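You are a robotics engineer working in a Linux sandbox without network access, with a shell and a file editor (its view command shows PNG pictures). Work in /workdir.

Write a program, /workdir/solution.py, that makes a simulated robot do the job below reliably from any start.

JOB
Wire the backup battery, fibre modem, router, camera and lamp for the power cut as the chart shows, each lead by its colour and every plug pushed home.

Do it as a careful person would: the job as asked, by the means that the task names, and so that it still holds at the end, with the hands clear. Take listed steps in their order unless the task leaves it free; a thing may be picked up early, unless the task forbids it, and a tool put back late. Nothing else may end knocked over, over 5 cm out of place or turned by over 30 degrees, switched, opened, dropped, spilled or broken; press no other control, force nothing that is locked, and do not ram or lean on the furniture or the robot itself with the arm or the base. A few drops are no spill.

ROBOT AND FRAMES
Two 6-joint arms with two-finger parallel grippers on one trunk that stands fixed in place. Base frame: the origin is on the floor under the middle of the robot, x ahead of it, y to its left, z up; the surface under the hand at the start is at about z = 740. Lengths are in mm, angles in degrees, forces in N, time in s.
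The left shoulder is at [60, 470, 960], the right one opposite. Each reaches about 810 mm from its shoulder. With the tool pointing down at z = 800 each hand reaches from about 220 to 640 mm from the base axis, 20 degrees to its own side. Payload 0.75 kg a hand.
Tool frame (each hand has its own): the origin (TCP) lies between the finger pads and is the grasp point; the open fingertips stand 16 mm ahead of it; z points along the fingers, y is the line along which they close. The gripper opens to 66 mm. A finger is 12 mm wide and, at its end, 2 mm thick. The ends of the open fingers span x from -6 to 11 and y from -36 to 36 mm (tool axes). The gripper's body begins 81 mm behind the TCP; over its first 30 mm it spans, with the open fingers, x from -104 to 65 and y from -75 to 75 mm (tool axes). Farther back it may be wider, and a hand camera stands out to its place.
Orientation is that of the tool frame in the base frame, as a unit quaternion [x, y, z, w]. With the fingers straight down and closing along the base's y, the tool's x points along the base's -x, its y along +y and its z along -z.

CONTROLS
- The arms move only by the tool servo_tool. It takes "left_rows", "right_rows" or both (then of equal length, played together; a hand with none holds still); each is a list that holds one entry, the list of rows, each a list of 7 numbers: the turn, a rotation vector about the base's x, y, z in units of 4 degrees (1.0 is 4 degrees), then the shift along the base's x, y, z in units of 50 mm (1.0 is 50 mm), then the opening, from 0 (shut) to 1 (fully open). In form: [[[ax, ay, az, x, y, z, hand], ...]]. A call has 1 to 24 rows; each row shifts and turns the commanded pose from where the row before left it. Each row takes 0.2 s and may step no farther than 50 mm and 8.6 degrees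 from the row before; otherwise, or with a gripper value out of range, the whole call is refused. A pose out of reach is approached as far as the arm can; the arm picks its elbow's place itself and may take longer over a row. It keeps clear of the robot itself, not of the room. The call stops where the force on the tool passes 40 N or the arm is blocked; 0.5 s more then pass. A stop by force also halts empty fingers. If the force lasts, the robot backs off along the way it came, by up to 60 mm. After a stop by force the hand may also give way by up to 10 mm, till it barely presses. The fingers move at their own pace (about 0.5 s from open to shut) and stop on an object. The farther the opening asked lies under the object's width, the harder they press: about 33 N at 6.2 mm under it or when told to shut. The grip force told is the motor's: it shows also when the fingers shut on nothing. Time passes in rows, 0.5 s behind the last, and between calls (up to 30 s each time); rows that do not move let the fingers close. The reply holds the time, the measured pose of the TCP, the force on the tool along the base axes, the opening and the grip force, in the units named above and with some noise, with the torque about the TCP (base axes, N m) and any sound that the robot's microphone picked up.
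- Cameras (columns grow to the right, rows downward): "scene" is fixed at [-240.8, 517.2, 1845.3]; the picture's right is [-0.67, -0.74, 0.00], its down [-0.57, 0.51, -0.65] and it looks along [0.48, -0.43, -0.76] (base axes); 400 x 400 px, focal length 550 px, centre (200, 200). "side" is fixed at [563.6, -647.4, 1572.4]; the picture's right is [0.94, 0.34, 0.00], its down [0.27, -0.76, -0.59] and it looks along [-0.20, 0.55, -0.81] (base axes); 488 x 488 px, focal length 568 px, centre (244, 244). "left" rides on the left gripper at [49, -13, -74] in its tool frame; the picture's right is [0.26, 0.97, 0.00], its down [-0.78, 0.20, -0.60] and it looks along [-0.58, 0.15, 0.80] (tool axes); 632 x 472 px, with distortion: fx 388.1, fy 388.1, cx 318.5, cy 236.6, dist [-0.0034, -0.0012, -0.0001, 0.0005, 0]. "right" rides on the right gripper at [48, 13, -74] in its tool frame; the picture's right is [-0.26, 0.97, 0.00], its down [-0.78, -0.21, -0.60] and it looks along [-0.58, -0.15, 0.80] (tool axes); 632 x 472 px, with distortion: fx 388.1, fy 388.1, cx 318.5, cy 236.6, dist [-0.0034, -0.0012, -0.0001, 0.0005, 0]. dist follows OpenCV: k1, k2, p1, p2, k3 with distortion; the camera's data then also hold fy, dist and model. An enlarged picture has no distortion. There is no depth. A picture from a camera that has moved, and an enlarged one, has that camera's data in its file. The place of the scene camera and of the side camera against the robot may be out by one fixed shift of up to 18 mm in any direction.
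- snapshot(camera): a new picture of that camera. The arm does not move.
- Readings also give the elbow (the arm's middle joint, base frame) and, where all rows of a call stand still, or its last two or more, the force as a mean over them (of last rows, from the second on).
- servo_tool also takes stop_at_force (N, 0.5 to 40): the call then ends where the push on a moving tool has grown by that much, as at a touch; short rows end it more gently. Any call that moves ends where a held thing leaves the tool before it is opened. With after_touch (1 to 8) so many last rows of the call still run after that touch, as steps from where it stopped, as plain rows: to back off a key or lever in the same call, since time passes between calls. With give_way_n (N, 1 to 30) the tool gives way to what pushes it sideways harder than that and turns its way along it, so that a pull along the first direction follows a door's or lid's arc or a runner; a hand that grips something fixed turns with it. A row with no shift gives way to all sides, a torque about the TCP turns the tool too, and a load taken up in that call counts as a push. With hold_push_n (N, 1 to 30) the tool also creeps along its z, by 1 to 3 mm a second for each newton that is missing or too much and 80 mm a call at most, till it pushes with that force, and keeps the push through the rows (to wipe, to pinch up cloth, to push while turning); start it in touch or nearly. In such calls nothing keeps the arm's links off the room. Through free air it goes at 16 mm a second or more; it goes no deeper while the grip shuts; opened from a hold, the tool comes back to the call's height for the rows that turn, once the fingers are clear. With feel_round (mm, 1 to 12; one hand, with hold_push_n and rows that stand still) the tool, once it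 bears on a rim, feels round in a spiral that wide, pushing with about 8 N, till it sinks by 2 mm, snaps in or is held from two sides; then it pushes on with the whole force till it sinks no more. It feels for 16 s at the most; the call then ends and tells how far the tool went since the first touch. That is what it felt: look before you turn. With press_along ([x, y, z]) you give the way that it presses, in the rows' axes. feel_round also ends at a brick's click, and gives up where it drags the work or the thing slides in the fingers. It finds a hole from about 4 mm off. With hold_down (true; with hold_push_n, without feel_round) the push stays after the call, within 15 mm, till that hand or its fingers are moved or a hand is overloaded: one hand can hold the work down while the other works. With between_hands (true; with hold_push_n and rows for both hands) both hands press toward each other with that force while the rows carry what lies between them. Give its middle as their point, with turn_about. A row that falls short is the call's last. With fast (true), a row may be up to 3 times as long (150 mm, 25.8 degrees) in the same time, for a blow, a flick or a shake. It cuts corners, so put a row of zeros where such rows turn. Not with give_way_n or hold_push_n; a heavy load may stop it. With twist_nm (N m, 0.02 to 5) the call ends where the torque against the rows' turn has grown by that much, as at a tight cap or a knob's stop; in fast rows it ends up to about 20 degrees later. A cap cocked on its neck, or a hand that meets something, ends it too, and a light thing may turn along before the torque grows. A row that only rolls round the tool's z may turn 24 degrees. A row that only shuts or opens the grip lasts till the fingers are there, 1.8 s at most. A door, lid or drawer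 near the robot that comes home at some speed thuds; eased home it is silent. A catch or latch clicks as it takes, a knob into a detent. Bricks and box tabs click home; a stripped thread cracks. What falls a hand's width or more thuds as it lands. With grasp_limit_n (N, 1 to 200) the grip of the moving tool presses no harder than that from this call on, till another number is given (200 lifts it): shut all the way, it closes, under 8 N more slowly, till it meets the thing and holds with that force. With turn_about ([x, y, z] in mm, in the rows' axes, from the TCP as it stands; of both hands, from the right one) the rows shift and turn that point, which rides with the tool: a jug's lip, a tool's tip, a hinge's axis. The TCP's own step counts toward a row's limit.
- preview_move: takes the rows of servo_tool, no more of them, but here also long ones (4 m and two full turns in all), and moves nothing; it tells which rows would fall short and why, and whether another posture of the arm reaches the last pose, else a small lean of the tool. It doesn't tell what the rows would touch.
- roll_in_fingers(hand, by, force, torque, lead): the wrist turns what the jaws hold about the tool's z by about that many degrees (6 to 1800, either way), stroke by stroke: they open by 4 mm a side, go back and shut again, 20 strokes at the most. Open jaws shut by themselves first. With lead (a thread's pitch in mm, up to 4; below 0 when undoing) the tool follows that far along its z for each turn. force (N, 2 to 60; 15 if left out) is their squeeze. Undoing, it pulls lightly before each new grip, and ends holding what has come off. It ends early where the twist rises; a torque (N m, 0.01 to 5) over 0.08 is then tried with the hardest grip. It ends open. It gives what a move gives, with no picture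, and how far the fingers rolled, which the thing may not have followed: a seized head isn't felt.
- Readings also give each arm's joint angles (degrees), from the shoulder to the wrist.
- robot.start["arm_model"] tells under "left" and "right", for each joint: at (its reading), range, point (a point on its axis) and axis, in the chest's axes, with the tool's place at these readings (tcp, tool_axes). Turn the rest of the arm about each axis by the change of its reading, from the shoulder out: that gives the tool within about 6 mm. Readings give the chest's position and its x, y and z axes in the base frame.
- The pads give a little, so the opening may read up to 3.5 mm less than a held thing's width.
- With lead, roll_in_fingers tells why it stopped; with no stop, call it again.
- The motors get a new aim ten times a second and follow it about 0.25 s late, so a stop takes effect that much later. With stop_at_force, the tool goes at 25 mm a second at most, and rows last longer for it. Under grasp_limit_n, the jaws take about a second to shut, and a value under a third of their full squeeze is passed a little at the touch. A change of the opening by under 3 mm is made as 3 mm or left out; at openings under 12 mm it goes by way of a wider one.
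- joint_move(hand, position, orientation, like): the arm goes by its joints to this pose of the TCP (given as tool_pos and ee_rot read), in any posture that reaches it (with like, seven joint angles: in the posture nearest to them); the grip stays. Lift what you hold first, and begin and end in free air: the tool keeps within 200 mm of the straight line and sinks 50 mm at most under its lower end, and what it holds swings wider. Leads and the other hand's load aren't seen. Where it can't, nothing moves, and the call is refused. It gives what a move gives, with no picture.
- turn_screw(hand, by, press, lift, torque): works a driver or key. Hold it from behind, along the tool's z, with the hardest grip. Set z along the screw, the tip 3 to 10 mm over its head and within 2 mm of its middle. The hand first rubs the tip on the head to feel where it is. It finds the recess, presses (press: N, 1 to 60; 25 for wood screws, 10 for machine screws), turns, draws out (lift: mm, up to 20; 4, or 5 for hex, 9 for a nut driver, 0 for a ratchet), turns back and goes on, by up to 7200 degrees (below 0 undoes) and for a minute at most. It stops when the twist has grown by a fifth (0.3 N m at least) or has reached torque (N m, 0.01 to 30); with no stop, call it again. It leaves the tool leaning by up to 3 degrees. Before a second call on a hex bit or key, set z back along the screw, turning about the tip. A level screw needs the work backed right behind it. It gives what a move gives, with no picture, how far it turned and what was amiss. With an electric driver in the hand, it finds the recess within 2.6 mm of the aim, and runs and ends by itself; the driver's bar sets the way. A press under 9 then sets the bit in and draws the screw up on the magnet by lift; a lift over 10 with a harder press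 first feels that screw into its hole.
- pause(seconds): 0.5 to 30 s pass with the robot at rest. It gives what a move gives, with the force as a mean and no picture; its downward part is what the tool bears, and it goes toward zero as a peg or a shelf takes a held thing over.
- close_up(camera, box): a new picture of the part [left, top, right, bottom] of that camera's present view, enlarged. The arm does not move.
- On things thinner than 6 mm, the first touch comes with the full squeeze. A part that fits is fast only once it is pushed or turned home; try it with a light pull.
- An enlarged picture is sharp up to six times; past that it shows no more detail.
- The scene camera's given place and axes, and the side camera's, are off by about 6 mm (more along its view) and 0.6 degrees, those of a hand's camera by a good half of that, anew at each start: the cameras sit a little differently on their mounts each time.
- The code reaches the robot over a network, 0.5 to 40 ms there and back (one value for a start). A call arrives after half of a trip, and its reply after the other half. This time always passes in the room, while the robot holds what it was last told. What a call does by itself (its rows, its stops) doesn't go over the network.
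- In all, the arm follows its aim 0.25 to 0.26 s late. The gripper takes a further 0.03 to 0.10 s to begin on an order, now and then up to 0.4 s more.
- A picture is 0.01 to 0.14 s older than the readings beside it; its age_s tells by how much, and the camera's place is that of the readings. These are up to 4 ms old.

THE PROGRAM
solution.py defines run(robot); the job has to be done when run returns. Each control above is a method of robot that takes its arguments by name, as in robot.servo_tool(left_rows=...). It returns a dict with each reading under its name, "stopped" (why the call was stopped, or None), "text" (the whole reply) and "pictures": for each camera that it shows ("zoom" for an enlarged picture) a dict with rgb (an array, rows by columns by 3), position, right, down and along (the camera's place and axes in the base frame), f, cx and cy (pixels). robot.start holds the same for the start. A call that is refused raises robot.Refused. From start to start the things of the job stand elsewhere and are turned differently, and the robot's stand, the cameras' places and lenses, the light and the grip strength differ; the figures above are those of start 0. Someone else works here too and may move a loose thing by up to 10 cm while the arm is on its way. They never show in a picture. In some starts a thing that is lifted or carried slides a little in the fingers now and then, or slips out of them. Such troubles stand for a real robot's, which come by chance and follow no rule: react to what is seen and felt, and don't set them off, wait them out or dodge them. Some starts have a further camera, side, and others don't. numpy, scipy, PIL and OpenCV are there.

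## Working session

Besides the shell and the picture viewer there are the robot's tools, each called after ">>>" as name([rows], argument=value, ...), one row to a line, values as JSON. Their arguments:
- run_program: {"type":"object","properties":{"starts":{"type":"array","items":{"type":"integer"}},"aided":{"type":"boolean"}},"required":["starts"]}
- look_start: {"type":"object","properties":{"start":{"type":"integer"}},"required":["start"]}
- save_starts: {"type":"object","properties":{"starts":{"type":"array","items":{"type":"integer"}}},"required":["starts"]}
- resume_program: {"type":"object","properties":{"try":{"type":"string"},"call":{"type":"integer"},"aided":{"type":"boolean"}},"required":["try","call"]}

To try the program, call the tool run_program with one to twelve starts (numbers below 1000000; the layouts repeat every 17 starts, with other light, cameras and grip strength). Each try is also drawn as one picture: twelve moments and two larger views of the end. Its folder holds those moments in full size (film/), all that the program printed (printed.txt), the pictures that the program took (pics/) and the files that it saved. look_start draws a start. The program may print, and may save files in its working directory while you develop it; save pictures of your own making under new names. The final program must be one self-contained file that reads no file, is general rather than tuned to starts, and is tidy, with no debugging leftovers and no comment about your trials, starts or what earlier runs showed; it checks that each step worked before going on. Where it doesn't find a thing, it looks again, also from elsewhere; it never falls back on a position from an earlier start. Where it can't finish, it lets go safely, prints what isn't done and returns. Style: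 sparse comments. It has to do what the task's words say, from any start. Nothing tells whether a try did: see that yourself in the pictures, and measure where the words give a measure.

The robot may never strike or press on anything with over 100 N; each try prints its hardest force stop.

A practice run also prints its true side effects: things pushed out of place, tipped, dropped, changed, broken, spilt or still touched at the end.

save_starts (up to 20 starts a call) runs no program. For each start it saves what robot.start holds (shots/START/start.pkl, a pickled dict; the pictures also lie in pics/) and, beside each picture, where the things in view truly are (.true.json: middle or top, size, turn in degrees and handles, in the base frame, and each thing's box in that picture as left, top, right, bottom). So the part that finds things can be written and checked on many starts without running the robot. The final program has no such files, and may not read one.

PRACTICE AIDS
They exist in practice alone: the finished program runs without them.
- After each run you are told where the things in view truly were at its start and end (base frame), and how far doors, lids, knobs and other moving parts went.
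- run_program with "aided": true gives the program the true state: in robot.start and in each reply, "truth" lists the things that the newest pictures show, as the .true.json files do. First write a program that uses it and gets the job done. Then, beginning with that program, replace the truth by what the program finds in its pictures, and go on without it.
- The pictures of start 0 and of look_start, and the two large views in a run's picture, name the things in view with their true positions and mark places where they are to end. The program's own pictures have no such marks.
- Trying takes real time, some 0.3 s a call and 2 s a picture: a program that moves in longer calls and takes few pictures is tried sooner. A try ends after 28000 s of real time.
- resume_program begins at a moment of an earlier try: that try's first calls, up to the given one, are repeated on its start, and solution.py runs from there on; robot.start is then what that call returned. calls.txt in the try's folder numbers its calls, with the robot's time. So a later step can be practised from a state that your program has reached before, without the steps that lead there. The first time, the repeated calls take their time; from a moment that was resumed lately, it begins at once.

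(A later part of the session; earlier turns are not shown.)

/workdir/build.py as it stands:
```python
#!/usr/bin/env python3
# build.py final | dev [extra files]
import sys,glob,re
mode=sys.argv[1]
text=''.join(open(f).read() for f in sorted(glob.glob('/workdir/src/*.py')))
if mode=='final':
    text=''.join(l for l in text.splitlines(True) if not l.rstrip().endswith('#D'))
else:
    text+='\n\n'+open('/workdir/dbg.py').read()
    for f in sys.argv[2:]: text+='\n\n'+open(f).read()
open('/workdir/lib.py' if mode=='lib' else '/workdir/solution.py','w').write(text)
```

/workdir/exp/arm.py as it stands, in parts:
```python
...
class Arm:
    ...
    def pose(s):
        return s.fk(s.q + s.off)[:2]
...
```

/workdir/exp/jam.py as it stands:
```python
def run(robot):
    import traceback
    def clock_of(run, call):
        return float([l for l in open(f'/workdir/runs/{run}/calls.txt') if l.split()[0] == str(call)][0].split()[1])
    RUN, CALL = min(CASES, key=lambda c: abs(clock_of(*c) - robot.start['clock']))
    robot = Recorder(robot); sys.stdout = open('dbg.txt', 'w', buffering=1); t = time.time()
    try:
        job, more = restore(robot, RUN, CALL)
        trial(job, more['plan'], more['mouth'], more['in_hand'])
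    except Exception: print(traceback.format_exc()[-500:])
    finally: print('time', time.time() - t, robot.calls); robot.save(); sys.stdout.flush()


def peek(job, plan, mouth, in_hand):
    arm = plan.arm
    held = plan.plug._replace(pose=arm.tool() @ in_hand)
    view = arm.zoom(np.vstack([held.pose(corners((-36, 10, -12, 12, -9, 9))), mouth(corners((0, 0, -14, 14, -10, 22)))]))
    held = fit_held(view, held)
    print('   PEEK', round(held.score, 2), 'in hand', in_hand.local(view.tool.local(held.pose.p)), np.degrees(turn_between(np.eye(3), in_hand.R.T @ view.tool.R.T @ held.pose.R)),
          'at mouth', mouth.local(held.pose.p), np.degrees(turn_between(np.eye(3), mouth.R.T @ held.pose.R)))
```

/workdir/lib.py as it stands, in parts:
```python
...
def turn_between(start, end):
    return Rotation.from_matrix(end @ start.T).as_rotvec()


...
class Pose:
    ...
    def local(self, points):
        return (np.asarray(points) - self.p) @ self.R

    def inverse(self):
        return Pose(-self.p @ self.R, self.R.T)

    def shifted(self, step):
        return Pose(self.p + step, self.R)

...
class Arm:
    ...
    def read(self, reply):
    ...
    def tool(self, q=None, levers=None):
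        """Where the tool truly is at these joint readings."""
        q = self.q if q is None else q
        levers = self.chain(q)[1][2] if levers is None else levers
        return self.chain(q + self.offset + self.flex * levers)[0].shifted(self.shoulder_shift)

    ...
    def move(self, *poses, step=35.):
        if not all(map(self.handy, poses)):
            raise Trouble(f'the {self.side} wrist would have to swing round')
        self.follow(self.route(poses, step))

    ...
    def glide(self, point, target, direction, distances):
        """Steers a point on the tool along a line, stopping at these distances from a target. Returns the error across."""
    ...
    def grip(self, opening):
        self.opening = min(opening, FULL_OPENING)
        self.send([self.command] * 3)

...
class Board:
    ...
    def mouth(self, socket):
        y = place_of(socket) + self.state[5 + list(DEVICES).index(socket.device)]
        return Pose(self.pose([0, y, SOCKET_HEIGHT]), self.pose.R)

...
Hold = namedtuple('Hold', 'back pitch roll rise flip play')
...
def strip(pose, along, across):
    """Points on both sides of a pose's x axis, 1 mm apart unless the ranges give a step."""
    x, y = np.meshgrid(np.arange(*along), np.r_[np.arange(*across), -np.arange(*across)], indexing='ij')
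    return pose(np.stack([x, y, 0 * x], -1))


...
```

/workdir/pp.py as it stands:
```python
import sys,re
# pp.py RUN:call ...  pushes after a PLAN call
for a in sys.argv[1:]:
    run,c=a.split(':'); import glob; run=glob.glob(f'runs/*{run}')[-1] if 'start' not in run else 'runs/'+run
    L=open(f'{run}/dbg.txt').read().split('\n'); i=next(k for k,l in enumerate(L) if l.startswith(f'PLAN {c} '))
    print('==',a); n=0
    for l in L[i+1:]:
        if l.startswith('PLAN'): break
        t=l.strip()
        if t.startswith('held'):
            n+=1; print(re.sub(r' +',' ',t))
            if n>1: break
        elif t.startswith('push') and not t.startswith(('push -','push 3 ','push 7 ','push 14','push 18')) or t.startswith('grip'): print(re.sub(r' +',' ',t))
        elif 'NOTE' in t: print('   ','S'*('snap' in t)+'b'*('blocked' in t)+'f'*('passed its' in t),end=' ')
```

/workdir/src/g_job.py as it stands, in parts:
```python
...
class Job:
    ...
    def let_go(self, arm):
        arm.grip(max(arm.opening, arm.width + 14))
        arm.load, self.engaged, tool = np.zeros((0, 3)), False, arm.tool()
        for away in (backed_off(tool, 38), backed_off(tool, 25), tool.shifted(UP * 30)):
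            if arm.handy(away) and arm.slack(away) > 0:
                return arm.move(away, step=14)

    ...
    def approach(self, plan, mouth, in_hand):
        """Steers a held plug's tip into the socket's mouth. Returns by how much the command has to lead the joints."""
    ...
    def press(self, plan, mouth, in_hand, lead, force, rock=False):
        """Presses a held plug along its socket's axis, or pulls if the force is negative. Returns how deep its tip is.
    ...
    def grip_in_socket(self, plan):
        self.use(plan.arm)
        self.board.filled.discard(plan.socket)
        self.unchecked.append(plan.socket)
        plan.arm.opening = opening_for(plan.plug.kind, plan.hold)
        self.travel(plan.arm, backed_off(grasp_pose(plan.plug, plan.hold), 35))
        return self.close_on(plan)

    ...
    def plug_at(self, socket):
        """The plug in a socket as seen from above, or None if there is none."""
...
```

```bash
cd /workdir; python3 pp.py 046_start69:309 046_start77:324 2>&1| cut -c1-150 | head -80; grep -n "^PLAN" runs/046_start77/dbg.txt | cut -c1-150 | head; grep -n "CHECKPOINT" runs/046_start77/dbg.txt | head -20 | tr '\n' ' '; grep -n PUSH_FORCES src_old7/g_job.py | head -1
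```

```text
== 046_start69:309
grip 10.5 12
held 1.0 [-0. 0.34 0.55] [-0.03 -1.6 0.47]
push 5 [3.35 0.54 0.69] [0.06 0.09 0.05] [-9.5 -4.1 0.8] 10.5
push 9 [4.67 0.81 0.75] [ 0.04 -0.24 0.36] [-12.8 -2.9 0.8] 10.5
push 12 [5.4 0.92 0.88] [ 0.07 -0.33 0.4 ] [-13.1 1.2 0.3] 10.5
push 16 [6.36 0.96 0.62] [-0.36 -0.24 0.67] [-20.2 -2.6 0.3] 10.5
push 20 [7.12 1.32 0.44] [-0.53 -0.27 0.98] [-26.8 -10.2 1.1] 10.5
    b push 25 [7.18 0.36 0.65] [-0.66 -0.38 0.81] [-3.9 -6.3 -0.5] 10.5
    b push 29 [7.25 0.22 0.84] [-0.66 -0.38 0.62] [-3.4 -7.2 0.4] 10.5
    b push 33 [7.88 0.28 1.4 ] [-0.72 -0.56 0.83] [-4.3 -7.3 -2. ] 10.5
    b push 37 [8.9 0.34 1.75] [-0.88 -0.92 1.03] [ -5.6 -10.6 -0.8] 10.5
    b push 41 [11.72 0.26 3.22] [-0.45 -1.2 1.1 ] [-4. -7.6 -2.7] 10.5
    b push 45 [14.48 0.45 4.37] [-0.77 -1.21 0.64] [ -7.2 -10.9 -1.8] 10.5
push 0 [14.55 0.32 4.15] [-0.64 -0.6 0.29] [ -9. -11.7 0.7] 10.2
held 0.49 [-3.2 0.59 -0.73] [-0.16 -0.54 0.03]
Traceback (most recent call last):
  File "/workdir/pp.py", line 5, in <module>
    L=open(f'{run}/dbg.txt').read().split('\n'); i=next(k for k,l in enumerate(L) if l.startswith(f'PLAN {c} '))
                                                   ~~~~^^^^^^^^^^^^^^^^^^^^^^^^^^^^^^^^^^^^^^^^^^^^^^^^^^^^^^^^^
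StopIteration
9:PLAN 86 Socket(device='FIBRE', label='LAN', y=23, kind='network', colour='yellow') 3 left (12, 25, 0, 0.7, 0, 6) None
33:PLAN 142 Socket(device='ROUTER', label='WAN', y=46, kind='network', colour='yellow') 17 left (12, 20, 0, 0.7, 0, 3) None
57:PLAN 198 Socket(device='BACKUP', label='12V', y=23, kind='barrel', colour='black') 33 right (5, 10, 0, 0.7, 0, 6) [-210.   49.    6.] [-170. -380. 
75:PLAN 245 Socket(device='BACKUP', label='12V', y=23, kind='barrel', colour='black') 16 right (12, 35, 0, 0.7, 0, 6) None
109:PLAN 322 Socket(device='ROUTER', label='12V', y=0, kind='barrel', colour='black') 5 left (12, 25, 0, 0.7, 0, 3) None
266:PLAN 533 Socket(device='ROUTER', label='12V', y=0, kind='barrel', colour='black') 9 left (9, 30, 0, 0.7, 0, 6) None
298:PLAN 595 Socket(device='BACKUP', label='USB A', y=-23, kind='usb-a', colour='white') 12 right (12, 30, 0, 0.7, 0, 6) [-110.   66.    5.] [-170. -3
315:PLAN 643 Socket(device='BACKUP', label='USB A', y=-23, kind='usb-a', colour='white') 5 right (12, 35, 0, 0.7, 0, 6) None
344:PLAN 706 Socket(device='CAMERA', label='5V', y=-23, kind='usb-c', colour='white') 2 right (12, 25, 0, 0.7, 0, 6) None
374:PLAN 760 Socket(device='FIBRE', label='9V', y=-23, kind='barrel', colour='red') 37 left (12, 30, 0, 0.7, 0, 6) [-173.32  -88.64    6.  ] [-170.  3
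6:CHECKPOINT 84 18:CHECKPOINT 102 30:CHECKPOINT 139 42:CHECKPOINT 160 53:CHECKPOINT 196 71:CHECKPOINT 242 84:CHECKPOINT 261 99:CHECKPOINT 308 118:CHECKPOINT 340 154:CHECKPOINT 383 184:CHECKPOINT 424 217:CHECKPOINT 464 262:CHECKPOINT 530 275:CHECKPOINT 549 295:CHECKPOINT 593 312:CHECKPOINT 639 329:CHECKPOINT 659 341:CHECKPOINT 703 357:CHECKPOINT 722 371:CHECKPOINT 758 6:PUSH_FORCES = [1.5, 3, 5, 7, 9, *range(12, 35, 2)]
```

```bash
cd /workdir; timeout 200 python3 t53.py 033 | cut -c1-230
```

```text
54 FLANl:20/23S RWANl:18/27S L5Vr:18/19S BUSBBr:26/31S BUSBAr:18/23S B9Vr:24/31S F9Vl:24/25S
55 R12Vl:18/25S RWANl:22/31S FLANl:20/20S C5Vr:18/24S BUSBAr:20/24S CLANr:24/36S! F9Vl:18/26S L5Vr:32/27 BUSBBr:18/25S
56 RWANl:24/36f RWANl:30/35f FLANl:32/38!! FLANl:30/36f FLANl:26/30S RWANl:26/35S BUSBBr:18/29S B12Vl:22/31S R12Vl:24/36!f R12Vl:30/39f R12Vl:28/30f B9Vl:18/16S F9Vl:26/31S RLANl:28/38S
57 F9Vl:22/24S
58 FLANl:18/24S B9Vr:22/31f B9Vr:24/30f B9Vr:24/29f B9Vr:20/36b B9Vr:20/37Sb BUSBAr:24/36b BUSBAr:26/35 BUSBAr:24/36 BUSBAr:26/39 C5Vr:22/25S BUSBAr:22/26S CLANr:20/27S
59 FLANl:20/26S R12Vl:20/25S F9Vl:22/26S BUSBBr:18/21S RLANl:24/39S
60 FLANl:20/23S RWANl:26/36b RWANl:20/28S R12Vl:18/28S BUSBAr:22/23S F9Vl:22/26S RLANl:18/28S
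61 BUSBAr:22/29S FLANl:18/26S BUSBBr:20/22S B9Vr:24/22S F9Vl:24/29S CLANr:22/24S BUSBBr:20/30S BUSBBr:18/26S
62 FLANl:24/31S RWANl:24/32f RWANl:26/39 RWANl:26/38 RWANl:26/34f RWANl:28/37f RWANl:28/34f RWANl:22/36 FLANl:22/24S BUSBAr:20/19S BUSBBr:28/33S L5Vr:20/18S B12Vr:20/24S RLANr:26/32f RLANr:20/20S CLANr:20/22S
63 RWANl:20/23S FLANl:24/28S BUSBAr:18/37b B9Vl:18/37Sb F9Vl:22/31S CLANr:18/23S
64 FLANl:20/29S RWANl:24/32Sf B12Vr:18/25S R12Vr:18/35Sb L5Vr:20/16S CLANr:20/20S B9Vr:18/26S F9Vl:22/28S
65 RWANl:18/27S FLANl:18/16S BUSBBr:26/28S B9Vr:20/31S CLANr:18/19S B12Vr:20/28S
```

```bash
cd /workdir; python3 - <<'E'
import re
L=open('runs/046_start69/dbg.txt').read().split('\n')
i=next(k for k,l in enumerate(L) if l.startswith('PLAN 309 '))
n=0
for l in L[i:]:
    t=re.sub(r' +',' ',l.strip())
    if t.startswith('PLAN'):
        n+=1
        if n>7: break
    if t.startswith(('PLAN','held','socket','TROUBLE','gap','CHECK','grip','settled','push 20','push 9 ','push 0')) or 'snap' in t or 'pop' in t: print(t[:170])
E
```

```text
PLAN 309 Socket(device='BACKUP', label='9V', y=69, kind='barrel', colour='red') 2 right (12, 25, 0, 0.7, 0, 6) None
grip 10.5 12
held 1.0 [-0. 0.34 0.55] [-0.03 -1.6 0.47]
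socket [ 0. 0.24 -0.02] 10.5
CHECKPOINT 325
settled 0.5909602212354255 [-0.98 0.22 -0.55] [0.04 0.21 0.35]
push 9 [4.67 0.81 0.75] [ 0.04 -0.24 0.36] [-12.8 -2.9 0.8] 10.5
push 20 [7.12 1.32 0.44] [-0.53 -0.27 0.98] [-26.8 -10.2 1.1] 10.5
push 0 [14.55 0.32 4.15] [-0.64 -0.6 0.29] [ -9. -11.7 0.7] 10.2
held 0.49 [-3.2 0.59 -0.73] [-0.16 -0.54 0.03]
socket [-0. 0.18 -0.27] 10.5
CHECKPOINT 365
settled 0.3041467438186983 [-1.2 -0.28 0.11] [ 0.72 -0.19 0.19]
push 9 [7.59 1.09 2.08] [ 0.19 -0.24 0.16] [-16.5 -8.8 1.4] 10.5
push 20 [10.73 1.91 2.28] [-0.28 -0.27 0.69] [-22.7 -4.1 1.2] 10.5
push 0 [13.63 1.04 2.35] [-0.04 -0.4 0.26] [ -9.4 -12.4 0.7] 10.5
held 1.0 [-6.24 -0.33 -0.14] [-0.93 -6.35 -0.78]
TROUBLE 401 the red plug has slipped
gap None BACKUP 9V None
CHECKPOINT 431
PLAN 433 Socket(device='FIBRE', label='9V', y=-23, kind='barrel', colour='red') 5 left (12, 25, 0, 0.7, 0, 6) None
grip 10.2 12
held 0.98 [ 0.14 -0.42 -1. ] [ 0.18 2.05 -0.62]
socket [ 0. -0.11 -0.08] 10.2
CHECKPOINT 449
settled 0.43980502742198846 [-1.55 0.43 -0.11] [-0.27 0.1 0.47]
push 9 [ 5.15 -0.78 -0.46] [ 0.02 -0.11 -0.66] [-11.8 0.7 0.1] 10.5
NOTE 468 748.2 None ['heard: snap']
push 0 [ 8.56 -0.66 0.48] [-0.15 -0.04 -0.44] [-5.7 3.4 2. ] 10.5
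gap -0.4201466499030697 FIBRE 9V 0
CHECKPOINT 488
PLAN 490 Socket(device='BACKUP', label='9V', y=69, kind='barrel', colour='red') 30 right (12, 10, 0, 4.3, 0, 6) [ -70. -120. 6.]
grip 10.2 12
CHECKPOINT 524
PLAN 527 Socket(device='BACKUP', label='9V', y=69, kind='barrel', colour='red') 9 right (9, 30, 0, 0.7, 0, 6) None
grip 10.5 12
held 1.0 [ 0.19 0.44 -0.33] [-0.02 1.17 0.35]
socket [0. 0.08 0.35] 10.5
CHECKPOINT 543
settled 0.2881502940781463 [-1.71 -0.13 0.26] [0.12 0.07 0.35]
push 9 [3.55 1.12 0.36] [ 0.08 -0.09 0.48] [-15.6 -7.4 1.1] 10.5
push 20 [6.07 1.27 0.47] [-0.48 -0.2 0.95] [-30.5 -15.7 -0.1] 10.5
push 0 [13.44 0.45 4.82] [-0. 0.15 0.19] [ -6.3 -10.1 -4. ] 10.5
held 0.23 [-0.12 0.47 -0.72] [ 0.11 0.07 -0.35]
socket [-0. 0.68 0.7 ] 10.5
CHECKPOINT 586
settled 0.5281586663966066 [-2.6 0.16 -0.5 ] [0.34 0.02 0.36]
push 9 [6.5 0.22 0.57] [-0.14 0.03 -0.14] [-16.1 -7.5 1.8] 10.5
push 20 [ 8.89 0.84 -1.65] [-0.28 -0.39 0.4 ] [-23. -6.6 -2.1] 10.5
push 0 [13.39 0.34 0.45] [ 0.08 -0.17 0.26] [-2.7 -4.6 0.5] 10.5
held 0.31 [-0.11 0.28 -0.35] [-0.02 -0.71 -0.3 ]
socket [ 0. 0.11 -0.08] 10.5
CHECKPOINT 618
settled 0.848950472833468 [-1.35 -0.74 0.41] [ 0.24 -0.09 0.56]
push 9 [12.09 1.25 1.42] [ 0.12 -0.5 0.47] [-12.9 -3.3 -0.3] 10.5
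push 0 [13.04 1.03 1.67] [-0.01 -0.19 0.16] [-7. -8.2 3.3] 10.5
held 0.4 [-0. -0.09 0.13] [ 0.01 -0.67 -0.45]
socket [ 0. 0.42 -0.31] 10.5
CHECKPOINT 645
settled 0.7541286466591883 [-1.68 0.44 -0.61] [ 0.39 -0.54 0.41]
push 9 [ 9.94 -1.97 0.46] [-0.36 0.27 -0.09] [-16.8 -5.4 5. ] 10.5
push 20 [11. -1.53 -1.37] [-0.71 0.31 0.28] [-24.7 -6.4 1.7] 10.5
push 0 [11.68 -0.82 -2.38] [-0.25 0.23 0.12] [-5.1 -6.2 0.6] 10.5
held 0.3 [-0.05 -0.03 0.04] [ 0.04 -0.35 -0.2 ]
socket [ 0. 0.2 -0.47] 10.5
CHECKPOINT 678
settled 0.6691262797355783 [-1.54 0.59 0.32] [ 0.31 -0.5 0.32]
push 0 [13.27 -1.49 0.96] [ 0.17 0.12 -0.29] [ -8.5 -12.2 1.9] 10.5
held 0.3 [ 0.01 -0.04 0.06] [ 0.04 -0.23 -0.16]
socket [ 0. 0.23 -0.15] 10.5
CHECKPOINT 696
settled 0.8013428423525475 [-1.13 -0.8 -0.1 ] [ 0.08 -0.33 0.14]
push 0 [13.17 -1.08 1. ] [ 0.25 0. -0.33] [-10.1 -11.9 2.5] 10.5
TROUBLE 712 the red plug does not go in
gap None BACKUP 9V None
CHECKPOINT 742
PLAN 744 Socket(device='BACKUP', label='9V', y=69, kind='barrel', colour='red') 9 left (12, 35, 0, 0.7, 0, 6) None
grip 10.5 12
held 1.0 [ 0.07 -0.25 -0.78] [-0.1 2.64 -0.85]
socket [ 0. -0.17 -0.03] 10.5
CHECKPOINT 760
settled 1.3353535132002596 [-1.22 0.71 -1.13] [-0.01 0.02 0.21]
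settled 1.1603627321670849 [-1.01 0.53 -1.03] [-0.29 -0.36 -0.03]
settled 1.2802347788238388 [-2.11 -1.09 -0.67] [-0.26 -0. 0. ]
push 9 [ 3.88 -0.9 0.32] [ 0.02 -0.21 -0.65] [-17.8 10.9 0.1] 10.5
push 20 [ 6.23 -1.73 0.12] [ 0.08 -0.34 -1.09] [-17.4 -0.3 -1.9] 10.5
push 0 [15.62 0.04 3.99] [0. 0.21 0.55] [-8.4 14.9 0.1] 10.5
held 0.17 [-2.9 -0.19 -0.07] [-0.01 -0.51 0.69]
TROUBLE 816 the red plug has slipped
gap None BACKUP 9V None
CHECKPOINT 847
PLAN 847 Socket(device='FIBRE', label='9V', y=-23, kind='barrel', colour='red') 45 left (12, 25, 0, 0.7, 0, 6) UNPLUG [-100.06 -42.13 6. ] [-160. 360. 6.]
grip 10.5 12
NOTE 862 1238.2 None ['heard: pop']
gap None FIBRE 9V None
CHECKPOINT 901
PLAN 904 Socket(device='FIBRE', label='9V', y=-23, kind='barrel', colour='red') 2 left (12, 25, 0, 0.7, 0, 6) None
grip 10.5 12
held 1.0 [ 0.32 -0. 0.07] [-0.08 1.27 -0.08]
socket [ 0. -0.08 0.13] 10.5
CHECKPOINT 920
settled 0.5642985585089215 [-2.04 -0.24 -0.51] [ 0.06 -0.02 -0.02]
push 9 [ 3.33 -0.46 0.7 ] [ 0.15 0.03 -0.79] [-13.5 1.1 1.4] 10.5
push 20 [ 5.34 -0.4 0.44] [ 0.18 -0.01 -0.91] [-24.4 0.4 0.8] 10.5
NOTE 946 1373.0 None ['heard: snap']
push 0 [ 9.77 -0.22 0.71] [-0.11 0.06 -0.24] [-4.9 2.7 1.6] 10.5
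gap -0.7497422655758931 FIBRE 9V -1
CHECKPOINT 966
```

```bash
cd /workdir; cat > exp/v4.py <<'E'
CASES = [('046_start69', 325), ('046_start77', 340), ('033_start58', 264), ('046_start66', 0)][:3]
VARIANT = 0


def steady(job, plan, mouth, in_hand, lead, forces):
    global BRIEF_FORCES
    keep, BRIEF_FORCES = BRIEF_FORCES, ()
    arm = plan.arm
    arm.heard_snap = False
    for force in forces:
        job.press(plan, mouth, in_hand, lead, force)
        if arm.heard_snap or np.linalg.norm(arm.force) > 37: break
    BRIEF_FORCES = keep
    return arm.heard_snap


def trial(job, plan, mouth, in_hand):
    global BRIEF_FORCES
    print(plan.socket, plan.arm.side, tuple(plan.hold))
    arm = plan.arm
    lead = job.approach(plan, mouth, in_hand)
    if VARIANT == 0:
        steady(job, plan, mouth, in_hand, lead, (3, 5, 7, 9, 12, 14, 16, 18, 20))
        peek(job, plan, mouth, in_hand)
        steady(job, plan, mouth, in_hand, lead, (22, 24, 26, 28, 30, 32, 34))
        peek(job, plan, mouth, in_hand)
        job.press(plan, mouth, in_hand, lead, 0)
        peek(job, plan, mouth, in_hand)
E
./build.py dev exp/jam.py exp/v4.py; ls runs/046_start69 | head -20
```

```text
cal.pkl
calls.txt
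chart.png
ck1022.pkl
ck103.pkl
ck1071.pkl
ck1091.pkl
ck1127.pkl
ck1146.pkl
ck1181.pkl
ck1232.pkl
ck1251.pkl
ck1310.pkl
ck1328.pkl
ck1379.pkl
ck1426.pkl
ck1473.pkl
ck148.pkl
ck1492.pkl
ck1528.pkl
```

>>> resume_program(try="046_start69", call=325)

```text
start 69: the program ran to its end; ended at 599 s after 29 calls; force stops 2, the hardest at 40 N; side effects: wj red lead a is still touched; picture: runs/047_start69/film.png
truly, at the start (base frame, mm): yellow lead middle [426.0, 21.0, 743.0]; yellow plug middle [397.0, 203.0, 746.0], turned 9.0 degrees; yellow plug middle [454.0, -162.0, 746.0], turned -171.0 degrees; white lead middle [375.0, -182.0, 743.0]; white plug middle [379.0, 20.0, 745.0], turned -1.0 degrees; white plug middle [370.0, -382.0, 744.0], turned 179.0 degrees; black lead middle [333.0, -37.0, 743.0]; black plug middle [308.0, 165.0, 746.0], turned 7.0 degrees; black plug middle [355.0, -239.0, 746.0], turned -173.0 degrees; green lead middle [325.0, -175.0, 743.0]; green plug middle [341.0, 50.0, 745.0], turned -8.0 degrees; green plug middle [319.0, -399.0, 744.0], turned 179.0 degrees; red lead middle [381.0, 77.0, 743.0]; red plug middle [349.0, 323.0, 746.0], turned 7.0 degrees; red plug middle [411.0, -170.0, 746.0], turned -173.0 degrees; blue lead middle [288.0, 14.0, 743.0]
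truly, at the end (base frame, mm): yellow lead middle [387.0, 229.0, 761.0]; yellow plug middle [479.0, 298.0, 780.0], turned -90.0 degrees; yellow plug middle [479.0, 161.0, 780.0], turned -90.0 degrees; white lead middle [375.0, -183.0, 743.0]; white plug middle [378.0, 19.0, 745.0], turned -1.0 degrees; white plug middle [369.0, -383.0, 744.0], turned 179.0 degrees; black lead middle [333.0, -37.0, 743.0]; black plug middle [308.0, 164.0, 746.0], turned 5.0 degrees; black plug middle [356.0, -239.0, 746.0], turned -173.0 degrees; green lead middle [326.0, -175.0, 743.0]; green plug middle [341.0, 51.0, 745.0], turned -5.0 degrees; green plug middle [319.0, -399.0, 744.0], turned 179.0 degrees; red lead middle [373.0, -22.0, 763.0]; red plug middle [474.0, -16.0, 781.0], turned -89.0 degrees; red plug middle [356.0, 124.0, 746.0], turned -149.0 degrees; blue lead middle [288.0, 14.0, 743.0]
```

```bash
cd /workdir; grep -v "^   fit" runs/047_start69/dbg.txt | sed 's/  */ /g' | cut -c1-200; ls runs/047_start69/ runs/047_start69/pics
```

```text
Socket(device='BACKUP', label='9V', y=69, kind='barrel', colour='red') right (12, 25, 0, 0.7, 0, 6)
 settled 0.7954053861281124 [-2.39 0.64 -0.47] [0.05 0.27 0.36]
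 push 3 [2.6 0.6 0.83] [0.12 0.02 0.04] [-2.8 -0.8 -0.2] 10.5
 push 5 [3.43 0.72 0.81] [ 0.22 -0.11 0.07] [-7.6 -2.3 1.3] 10.5
 push 7 [4.03 0.83 0.63] [ 0.14 -0.15 0.38] [-14.8 -8.4 0.6] 10.5
 push 9 [4.44 0.83 0.64] [ 0.17 -0.18 0.38] [-15.5 -6.1 0.4] 10.5
 push 12 [5.39 0.9 0.78] [ 0.14 -0.24 0.52] [-21.5 -9.8 -0.1] 10.5
 push 14 [5.87 0.95 0.78] [ 0.06 -0.25 0.49] [-22. -8.2 0.1] 10.5
 push 16 [6.26 1.09 0.88] [ 0.01 -0.26 0.61] [-23.6 -7.1 0.4] 10.5
 push 18 [6.56 1.16 0.87] [-0.14 -0.26 0.82] [-28.6 -14.4 0.7] 10.5
 push 20 [6.65 1.24 0.78] [-0.13 -0.27 0.82] [-29.6 -15.3 0. ] 10.5
 PEEK 1.0 in hand [-0.36 0.12 0.29] [ 0.04 -0.11 0.53] at mouth [-3.71 1.21 1.03] [-0.08 -0.38 1.35]
 push 22 [6.88 1.36 0.57] [-0.13 -0.27 0.81] [-29.6 -11.4 0.8] 10.5
 push 24 [6.98 1.5 0.58] [-0.15 -0.27 0.95] [-28.2 -11.1 1.2] 10.5
 NOTE 349 595.0 stopped in row 3 (right hand): the force on the tool passed its limit at 40 N (the readings are from after the stop); the commanded pose is now the measured one ['stopped in row 3 (rig
 push 26 [7.09 0.48 0.45] [-0.49 -0.29 1.18] [-3.2 -5.9 0.6] 10.5
 NOTE 350 596.7 stopped in row 3 (right hand): the force on the tool passed its limit at 40 N (the readings are from after the stop); the commanded pose is now the measured one ['stopped in row 3 (rig
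 push 28 [7.16 0.53 0.45] [-0.73 -0.31 1.52] [-3.5 -6. 1.1] 10.5
 push 30 [7.24 2.04 0.48] [-0.62 -0.35 1.77] [-34.9 -17.7 -1.4] 10.5
 PEEK 1.0 in hand [-0.41 0. 0.25] [ 0.05 -0.05 0.07] at mouth [-3.16 1.72 0.66] [-0.58 -0.41 1.84]
 push 0 [7.46 0.58 0.75] [-0.25 -0.24 0.67] [-7.2 -9.9 1.3] 10.5
 PEEK 1.0 in hand [-0.43 0.03 0.24] [ 0.05 -0.02 0.14] at mouth [-2.97 0.49 0.94] [-0.19 -0.26 0.82]
time 43.17944526672363 354
runs/047_start69/:
calls.txt
dbg.txt
film
film.png
fits0.jpg
log.pkl
pics
printed.txt
solution.py

runs/047_start69/pics:
368_zoom.json
368_zoom.png
389_zoom.json
389_zoom.png
396_zoom.json
396_zoom.png
398_zoom.json
398_zoom.png
```

```bash
cd /workdir; cat >> exp/v4.py <<'E'
    if VARIANT == 1:
        steady(job, plan, mouth, in_hand, lead, (3, 5, 7, 9, 12, 14, 16))
        job.press(plan, mouth, in_hand, lead, 0)
        peek(job, plan, mouth, in_hand)
        plug = arm.tool() @ in_hand
        arm.grip(arm.width + 8)
        axis = mouth.R[:, 0]
        gap = -mouth.local(plug.p)[0]
        plug = mouth.shifted(-axis * gap)
        in_hand = in_hand.shifted(in_hand.R[:, 0] * (31 - plan.hold.back))
        goal = plug @ in_hand.inverse()
        arm.move(goal.shifted(-axis * 8), step=10)
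        print(arm.glide(in_hand.p, plug.p, axis, (5, 3, 1.5, 0)))
        arm.grip(0)
        print('grip', arm.width, mouth.local(arm.tool()(in_hand.p)))
        peek(job, plan, mouth, in_hand)
        lead = .3 * (arm.command - arm.q) + .7 * arm.sag
        arm.heard_snap = False
        for force in (5, 9, 12) + BRIEF_FORCES:
            job.press(plan, mouth, in_hand, lead, force)
            if force in (12, 33): peek(job, plan, mouth, in_hand)
            if arm.heard_snap: break
        job.press(plan, mouth, in_hand, lead, 0)
        peek(job, plan, mouth, in_hand)
E
sed -i 's/^VARIANT = .*/VARIANT = 1/' exp/v4.py; ./build.py dev exp/jam.py exp/v4.py
```

```text
(no output)
```

>>> resume_program(try="046_start69", call=325)

```text
start 69: the program ran to its end; ended at 613 s after 43 calls; force stops 5, the hardest at 58 N; side effects: wj red lead a is still touched; picture: runs/048_start69/film.png
truly, at the start (base frame, mm): yellow lead middle [426.0, 21.0, 743.0]; yellow plug middle [397.0, 203.0, 746.0], turned 9.0 degrees; yellow plug middle [454.0, -162.0, 746.0], turned -171.0 degrees; white lead middle [375.0, -182.0, 743.0]; white plug middle [379.0, 20.0, 745.0], turned -1.0 degrees; white plug middle [370.0, -382.0, 744.0], turned 179.0 degrees; black lead middle [333.0, -37.0, 743.0]; black plug middle [308.0, 165.0, 746.0], turned 7.0 degrees; black plug middle [355.0, -239.0, 746.0], turned -173.0 degrees; green lead middle [325.0, -175.0, 743.0]; green plug middle [341.0, 50.0, 745.0], turned -8.0 degrees; green plug middle [319.0, -399.0, 744.0], turned 179.0 degrees; red lead middle [381.0, 77.0, 743.0]; red plug middle [349.0, 323.0, 746.0], turned 7.0 degrees; red plug middle [411.0, -170.0, 746.0], turned -173.0 degrees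; blue lead middle [288.0, 14.0, 743.0]
truly, at the end (base frame, mm): yellow lead middle [387.0, 229.0, 761.0]; yellow plug middle [479.0, 298.0, 780.0], turned -90.0 degrees; yellow plug middle [479.0, 161.0, 780.0], turned -90.0 degrees; white lead middle [375.0, -183.0, 743.0]; white plug middle [378.0, 19.0, 745.0], turned -1.0 degrees; white plug middle [369.0, -383.0, 744.0], turned 179.0 degrees; black lead middle [333.0, -37.0, 743.0]; black plug middle [308.0, 164.0, 746.0], turned 5.0 degrees; black plug middle [356.0, -239.0, 746.0], turned -173.0 degrees; green lead middle [326.0, -175.0, 743.0]; green plug middle [341.0, 51.0, 745.0], turned -5.0 degrees; green plug middle [319.0, -399.0, 744.0], turned 179.0 degrees; red lead middle [372.0, -23.0, 758.0]; red plug middle [474.0, -16.0, 779.0], turned -90.0 degrees; red plug middle [355.0, 123.0, 746.0], turned -150.0 degrees; blue lead middle [288.0, 14.0, 743.0]
```

```bash
cd /workdir; grep -v "^   fit" runs/048_start69/dbg.txt | sed 's/  */ /g' | cut -c1-170; python3 - <<'E'
import cv2,glob,numpy as np
fs=sorted(glob.glob('runs/048_start69/pics/*.png'))
ims=[cv2.resize(cv2.imread(f)[::-1,::-1],(474,354)) for f in fs]
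while len(ims)%3: ims.append(ims[0]*0)
cv2.imwrite('v/a.png',np.vstack([np.hstack(ims[i:i+3]) for i in range(0,len(ims),3)]))
E
```

```text
Socket(device='BACKUP', label='9V', y=69, kind='barrel', colour='red') right (12, 25, 0, 0.7, 0, 6)
 settled 0.5243256157392773 [-1.78 0.5 -0.17] [0.01 0.26 0.47]
 push 3 [2.64 0.52 0.66] [0.09 0.26 0.27] [-11. -10.1 0.7] 10.5
 push 5 [3.27 0.69 0.52] [ 0.29 0.11 -0.02] [-6.2 0.2 1.3] 10.5
 push 7 [4.22 0.78 0.7 ] [ 0.48 -0.02 -0.14] [-7.2 1.8 0.6] 10.5
 push 9 [4.61 0.77 0.67] [ 0.26 -0.01 -0.06] [-17.7 -10.7 0.6] 10.5
 push 12 [5.45 0.91 0.63] [ 0.3 -0.09 0.19] [-15.2 -1.8 -0.4] 10.5
 push 14 [5.86 1.03 0.65] [ 0.29 -0.11 0.29] [-24. -10.3 0.3] 10.5
 push 16 [5.96 1.1 0.73] [ 0.23 -0.14 0.3 ] [-25.3 -9.3 0.7] 10.5
 push 0 [6.22 0.26 0.8 ] [ 0.32 -0.01 0.08] [ -7.5 -10.3 1.5] 10.5
 PEEK 1.0 in hand [-0.37 0.12 0.34] [ 0.02 -0.26 0.48] at mouth [-4.14 0.36 1.14] [ 0.34 -0.27 0.56]
6.660152829340522
grip 2.4 [-3.05 2.62 6.15]
 PEEK 0.0 in hand [-0. -0. -0.] [0. 0. 0.] at mouth [-3.05 2.62 6.15] [ 0.27 -0.32 0.24]
 push 5 [7.07 3.15 6.2 ] [ 0.18 -0.28 0.6 ] [-7.7 -1.2 0.9] 2.4
 push 9 [7.49 3.02 5.54] [ 0.41 -0.3 0.49] [-7. 7.4 0.9] 2.4
 push 12 [7.98 1.96 5.29] [ 0.21 -0.28 0.47] [-13.3 1.6 0.7] 2.4
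 PEEK 0.0 in hand [-0. -0. -0.] [0. 0. 0.] at mouth [-2.02 1.88 5.24] [ 0.21 -0.28 0.47]
 NOTE 359 604.3 stopped in row 3 (right hand): the arm was blocked (hand on something outside); the commanded pose is now the measured one ['stopped in row 3 (right hand)
 push 25 [ 9.57 -0.24 6.23] [-0.22 -0.41 0.39] [-6.7 -9.6 1.4] 0.0
 NOTE 361 606.4 stopped in row 3 (right hand): the force on the tool passed its limit at 58 N (the readings are from after the stop); the commanded pose is now the measur
 push 29 [ 36.98 -18.81 8.04] [-1.64 -0.75 -1.43] [ 6.8 10.8 -1.7] 0.0
 NOTE 362 607.5 stopped in row 3 (right hand): the force on the tool passed its limit at 40 N (the readings are from after the stop); the commanded pose is now the measur
 push 33 [ 36.75 -17.18 5.04] [-2.09 0.44 -1.29] [ 5.4 8. -0.1] 0.0
 PEEK 0.0 in hand [ 0. -0. 0.] [0. 0. 0.] at mouth [ 26.76 -16.96 5.12] [-2.09 0.44 -1.29]
 NOTE 364 609.0 stopped in row 3 (right hand): the force on the tool passed its limit at 40 N (the readings are from after the stop); the commanded pose is now the measur
 push 37 [ 36.79 -15.69 3.82] [-2.04 0.49 -1.27] [ 4.7 5.4 -0.8] 0.0
 NOTE 365 610.2 stopped in row 3 (right hand): the force on the tool passed its limit at 40 N (the readings are from after the stop); the commanded pose is now the measur
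 push 41 [ 37.12 -14.62 3.45] [-2.06 0.61 -1.16] [ 0.1 -0.9 0. ] 0.0
 NOTE 366 611.5 stopped in row 3 (right hand): the force on the tool passed its limit at 40 N (the readings are from after the stop); the commanded pose is now the measur
 push 45 [ 37.06 -13.96 3.1 ] [-2.15 0.79 -1.05] [3.1 4.5 0.4] 0.0
 push 0 [36.97 -7.95 2.96] [-0.96 0.53 -0.67] [-11.3 -15.1 5.3] 0.0
 PEEK 0.0 in hand [ 0. 0. -0.] [0. 0. 0.] at mouth [26.98 -7.83 3.05] [-0.96 0.53 -0.67]
time 64.28828310966492 368
```

View /workdir/v/a.png

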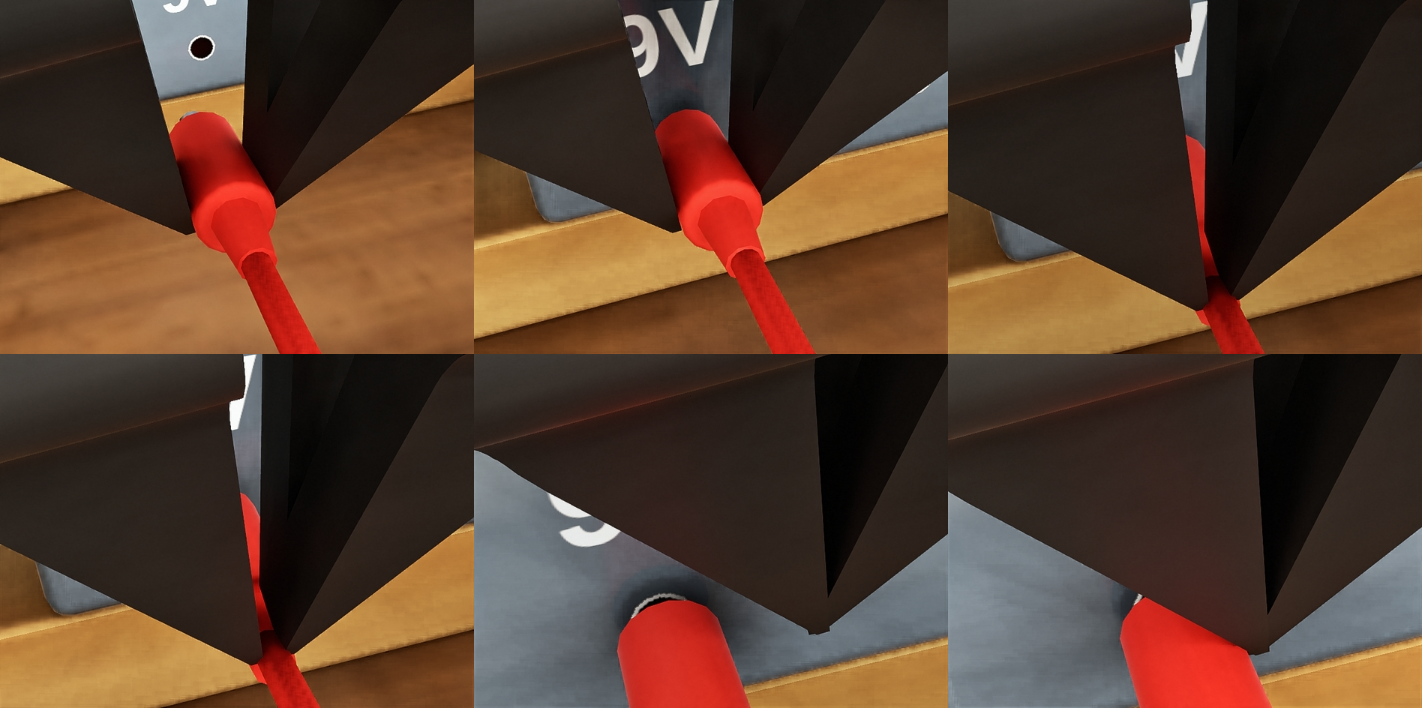

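```bash
cd /workdir; cat >> exp/v4.py <<'E'
    if VARIANT == 2:
        steady(job, plan, mouth, in_hand, lead, (3, 5, 7, 9, 12, 14, 16))
        job.press(plan, mouth, in_hand, lead, 0)
        job.let_go(arm)
        plug = job.plug_at(plan.socket)
        print('seen', mouth.local(plug.pose.p), np.degrees(turn_between(np.eye(3), mouth.R.T @ plug.pose.R)))
        plan = plan._replace(plug=plug, hold=Hold(31, 20, 0, .7, 0, 6))
        in_hand = job.grip_in_socket(plan)
        print('grip', arm.width, mouth.local(arm.tool()(in_hand.p)))
        peek(job, plan, mouth, in_hand)
        lead = arm.sag
        arm.heard_snap = False
        for force in (5, 9, 12) + BRIEF_FORCES:
            d = job.press(plan, mouth, in_hand, lead, force)
            if force in (12, 33): peek(job, plan, mouth, in_hand)
            if arm.heard_snap or d > 16: break
        job.press(plan, mouth, in_hand, lead, 0)
        peek(job, plan, mouth, in_hand)
E
sed -i 's/^VARIANT = .*/VARIANT = 2/' exp/v4.py; ./build.py dev exp/jam.py exp/v4.py
cat > zs.py <<'E'
import cv2,glob,numpy as np,sys,os
d=sorted(glob.glob('runs/*_start*'))[-1] if len(sys.argv)<2 else glob.glob(f'runs/{sys.argv[1]}*')[0]
fs=sorted(glob.glob(d+'/pics/*.png'))[-9:]
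ims=[cv2.resize(cv2.imread(f)[::-1,::-1],(400,300)) for f in fs]
while len(ims)%3: ims.append(ims[0]*0)
cv2.imwrite('v/a.png',np.vstack([np.hstack(ims[i:i+3]) for i in range(0,len(ims),3)]))
os.system(f"grep -v '^   fit' {d}/dbg.txt | sed 's/  */ /g' | sed 's/stopped in row.*heard/heard/' | cut -c1-140")
E
```

```text
(no output)
```

>>> resume_program(try="046_start69", call=325)

```text
start 69: the program ran to its end; ended at 605 s after 32 calls; force stops 0; side effects: wj red lead a is still touched; picture: runs/049_start69/film.png
truly, at the start (base frame, mm): yellow lead middle [426.0, 21.0, 743.0]; yellow plug middle [397.0, 203.0, 746.0], turned 9.0 degrees; yellow plug middle [454.0, -162.0, 746.0], turned -171.0 degrees; white lead middle [375.0, -182.0, 743.0]; white plug middle [379.0, 20.0, 745.0], turned -1.0 degrees; white plug middle [370.0, -382.0, 744.0], turned 179.0 degrees; black lead middle [333.0, -37.0, 743.0]; black plug middle [308.0, 165.0, 746.0], turned 7.0 degrees; black plug middle [355.0, -239.0, 746.0], turned -173.0 degrees; green lead middle [325.0, -175.0, 743.0]; green plug middle [341.0, 50.0, 745.0], turned -8.0 degrees; green plug middle [319.0, -399.0, 744.0], turned 179.0 degrees; red lead middle [381.0, 77.0, 743.0]; red plug middle [349.0, 323.0, 746.0], turned 7.0 degrees; red plug middle [411.0, -170.0, 746.0], turned -173.0 degrees; blue lead middle [288.0, 14.0, 743.0]
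truly, at the end (base frame, mm): yellow lead middle [387.0, 229.0, 761.0]; yellow plug middle [479.0, 298.0, 780.0], turned -90.0 degrees; yellow plug middle [479.0, 161.0, 780.0], turned -90.0 degrees; white lead middle [375.0, -183.0, 743.0]; white plug middle [378.0, 19.0, 745.0], turned -1.0 degrees; white plug middle [369.0, -383.0, 744.0], turned 179.0 degrees; black lead middle [333.0, -37.0, 743.0]; black plug middle [308.0, 164.0, 746.0], turned 5.0 degrees; black plug middle [356.0, -239.0, 746.0], turned -173.0 degrees; green lead middle [326.0, -175.0, 743.0]; green plug middle [341.0, 51.0, 745.0], turned -5.0 degrees; green plug middle [319.0, -399.0, 744.0], turned 179.0 degrees; red lead middle [372.0, -20.0, 761.0]; red plug middle [473.0, -15.0, 781.0], turned -92.0 degrees; red plug middle [355.0, 123.0, 746.0], turned -149.0 degrees; blue lead middle [288.0, 14.0, 743.0]
```

```bash
cd /workdir; python3 zs.py
```

```text
Socket(device='BACKUP', label='9V', y=69, kind='barrel', colour='red') right (12, 25, 0, 0.7, 0, 6)
 settled 0.25593171555914745 [-1.33 -0.06 -0.25] [0.18 0.57 0.6 ]
 push 3 [2.99 0.48 0.62] [ 0.37 0.11 -0.18] [-5.8 -4.1 0.5] 10.5
 push 5 [3.05 0.53 0.41] [ 0.24 0.09 -0.27] [-13.6 -10.8 0.7] 10.5
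 push 7 [4.07 0.57 0.33] [ 0.31 -0.22 -0.26] [-5.3 4.1 0.7] 10.5
 push 9 [4.45 0.58 0.41] [ 0.02 -0.24 -0.11] [-18.2 -10.5 0.8] 10.5
 push 12 [5.4 0.7 0.56] [ 0.11 -0.3 0.03] [-15.1 -1.4 0.1] 10.5
 push 14 [5.9 0.66 0.49] [ 0.14 -0.36 0.04] [-15.8 0.5 0.2] 10.5
 push 16 [5.99 0.84 0.51] [ 0.16 -0.37 0.08] [-20.1 -1.8 0.6] 10.5
 push 0 [6.08 0.26 0.36] [ 0.21 -0.25 -0.08] [ -6.9 -10.3 0.8] 10.5
seen [-2.48 0.23 -0.06] [-0.02 -0.56 0. ]
 at grasp [-1.55 0.96 -1.08] [ 0.11 -0.22 -0.44]
 grip 10.2 6
plan'], more['mouth'], more['in_hand'])
 ~~~~~^^^^^^^^^^^^^^^^^^^^^^^^^^^^^^^^^^^^^^^^^^^^^^^^^^^
 File "solution.py", line 1966, in trial
 in_hand = job.grip_in_socket(plan)
 File "solution.py", line 1642, in grip_in_socket
 return self.close_on(plan)
 ~~~~~~~~~~~~~^^^^^^
 File "solution.py", line 1462, in close_on
 raise Trouble(f'the fingers did not shut on the sides of the {plug.colour} plug')
<run_path>.Trouble: the fingers did not shut on the sides of the red plug

time 37.262590408325195 357
```

View /workdir/v/a.png

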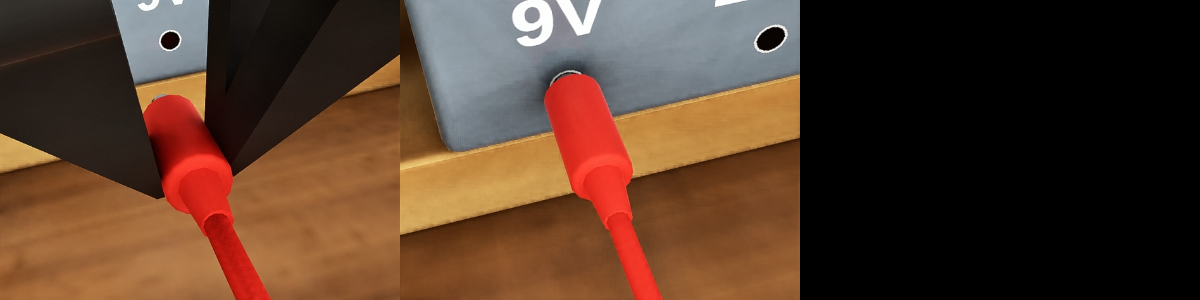

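```bash
cd /workdir; sed -i 's/Hold(31, 20, 0, .7, 0, 6)/Hold(35, 20, 0, .7, 0, 6)/' exp/v4.py; ./build.py dev exp/jam.py exp/v4.py
```

```text
(no output)
```

>>> resume_program(try="046_start69", call=325)

```text
start 69: the program ran to its end; ended at 624 s after 52 calls; force stops 0; side effects: wj red lead a is still touched; picture: runs/050_start69/film.png
truly, at the start (base frame, mm): yellow lead middle [426.0, 21.0, 743.0]; yellow plug middle [397.0, 203.0, 746.0], turned 9.0 degrees; yellow plug middle [454.0, -162.0, 746.0], turned -171.0 degrees; white lead middle [375.0, -182.0, 743.0]; white plug middle [379.0, 20.0, 745.0], turned -1.0 degrees; white plug middle [370.0, -382.0, 744.0], turned 179.0 degrees; black lead middle [333.0, -37.0, 743.0]; black plug middle [308.0, 165.0, 746.0], turned 7.0 degrees; black plug middle [355.0, -239.0, 746.0], turned -173.0 degrees; green lead middle [325.0, -175.0, 743.0]; green plug middle [341.0, 50.0, 745.0], turned -8.0 degrees; green plug middle [319.0, -399.0, 744.0], turned 179.0 degrees; red lead middle [381.0, 77.0, 743.0]; red plug middle [349.0, 323.0, 746.0], turned 7.0 degrees; red plug middle [411.0, -170.0, 746.0], turned -173.0 degrees; blue lead middle [288.0, 14.0, 743.0]
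truly, at the end (base frame, mm): yellow lead middle [387.0, 229.0, 761.0]; yellow plug middle [479.0, 298.0, 780.0], turned -90.0 degrees; yellow plug middle [479.0, 161.0, 780.0], turned -90.0 degrees; white lead middle [375.0, -183.0, 743.0]; white plug middle [378.0, 19.0, 745.0], turned -1.0 degrees; white plug middle [369.0, -383.0, 744.0], turned 179.0 degrees; black lead middle [333.0, -37.0, 743.0]; black plug middle [308.0, 164.0, 746.0], turned 5.0 degrees; black plug middle [356.0, -239.0, 746.0], turned -173.0 degrees; green lead middle [326.0, -175.0, 743.0]; green plug middle [341.0, 51.0, 745.0], turned -5.0 degrees; green plug middle [319.0, -399.0, 744.0], turned 179.0 degrees; red lead middle [375.0, -25.0, 769.0]; red plug middle [473.0, -16.0, 784.0], turned -86.0 degrees; red plug middle [358.0, 125.0, 746.0], turned -150.0 degrees; blue lead middle [288.0, 14.0, 743.0]
```

```bash
cd /workdir; python3 zs.py
```

```text
Socket(device='BACKUP', label='9V', y=69, kind='barrel', colour='red') right (12, 25, 0, 0.7, 0, 6)
 settled 0.4722639518419119 [-1.74 0.46 -0.09] [0.11 0.29 0.26]
 push 3 [2.55 0.47 0.09] [0.16 0.22 0.39] [-6.3 -4.9 1.3] 10.5
 push 5 [3.05 0.72 0.12] [ 0.22 0.07 -0.03] [-10.3 -4.7 -0.4] 10.5
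 push 7 [4.09 0.64 0.03] [ 0.22 -0.19 0.05] [-4.3 5.1 0.1] 10.5
 push 9 [4.55 0.69 0.06] [-0.16 -0.12 0.1 ] [-18.7 -11.2 0.6] 10.5
 push 12 [5.44 0.75 0.19] [-0.08 -0.18 0.2 ] [-13.8 0. -1. ] 10.5
 push 14 [5.98 0.74 0.13] [-0.05 -0.24 0.24] [-16.8 -0.2 0.4] 10.5
 push 16 [6.08 1.23 0.25] [-0.09 -0.25 0.48] [-21.9 -5.9 0.6] 10.5
 push 0 [6.32 0.35 0.26] [-0.03 -0.05 0.26] [ -7.7 -11.1 0. ] 10.5
seen [-2.79 0.14 -0.08] [-0.02 -0.69 0.29]
 at grasp [0.16 0.06 0.61] [-0.09 -0.13 0.05]
 grip 4.8 6
grip 4.8 [-2.8 1.21 -0.08]
 PEEK 0.15 in hand [-0.04 -0. -0.01] [0. 0.16 0.23] at mouth [-2.84 1.2 -0.08] [ 0.41 -0.53 0.61]
 push 5 [6.89 0.28 2.89] [-0.05 -0.17 0.13] [-11.4 -8.3 -3.3] 4.8
 push 9 [6.94 0.45 2.95] [ 0.03 -0.13 0.13] [-6.8 7.1 -1.9] 4.8
 push 12 [6.97 0.61 2.96] [ 0.08 -0.11 0.16] [-10.5 6.4 -2. ] 4.8
 PEEK 0.15 in hand [-0.07 -0. -0.01] [0. 0.23 0.35] at mouth [-3.1 0.58 2.93] [0.08 0.12 0.5 ]
 NOTE 364 611.6 stopped in row 3 (right hand): the arm was blocked; the commanded pose is now the measured one ['stopped in row 3 (right han
 push 25 [ 6.98 -0.06 3.13] [-0.07 -0.21 0.1 ] [-3.6 -4.9 -0.1] 4.8
 NOTE 366 613.8 stopped in row 3 (right hand): the arm was blocked; the commanded pose is now the measured one ['stopped in row 3 (right han
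 push 29 [ 7.29 -0.3 4.12] [-0.49 -0.42 0.32] [ -7. -11.4 -0.8] 4.8
 NOTE 368 616.0 stopped in row 3 (right hand): the arm was blocked; the commanded pose is now the measured one ['stopped in row 3 (right han
 push 33 [7.18 0.36 3.25] [-0.71 -0.89 0.85] [ -6.2 -10.2 -2.5] 4.8
 PEEK 0.15 in hand [-0.07 -0.01 -0.01] [0. 0.24 0.36] at mouth [-2.89 0.2 3.09] [-0.71 -0.65 1.21]
 NOTE 371 618.7 stopped in row 3 (right hand): the arm was blocked; the commanded pose is now the measured one ['stopped in row 3 (right han
 push 37 [ 7.8 -0.16 4.82] [-0.95 -1.15 0.8 ] [ -6.3 -10.7 -1.9] 5.1
 NOTE 373 621.0 stopped in row 3 (right hand): the arm was blocked; the commanded pose is now the measured one ['stopped in row 3 (right han
 push 41 [8.2 0.23 6.54] [-0.8 -1.03 1.02] [ -6.6 -10.5 -2.1] 5.1
 NOTE 375 623.2 stopped in row 3 (right hand): the arm was blocked; the commanded pose is now the measured one ['stopped in row 3 (right han
 push 45 [8.95 0.87 8.91] [-2.14 -2.39 1.69] [ -5.6 -10.1 -1.9] 5.1
 push 0 [ 8.15 -0.13 5.47] [-0.44 -0.24 -0.01] [-5.3 -8.9 0.3] 5.1
 PEEK 0.15 in hand [-0.11 -0. -0.02] [0. 0.44 0.62] at mouth [-1.96 -0.13 5.41] [-0.44 0.2 0.6 ]
time 62.84463429450989 377
```

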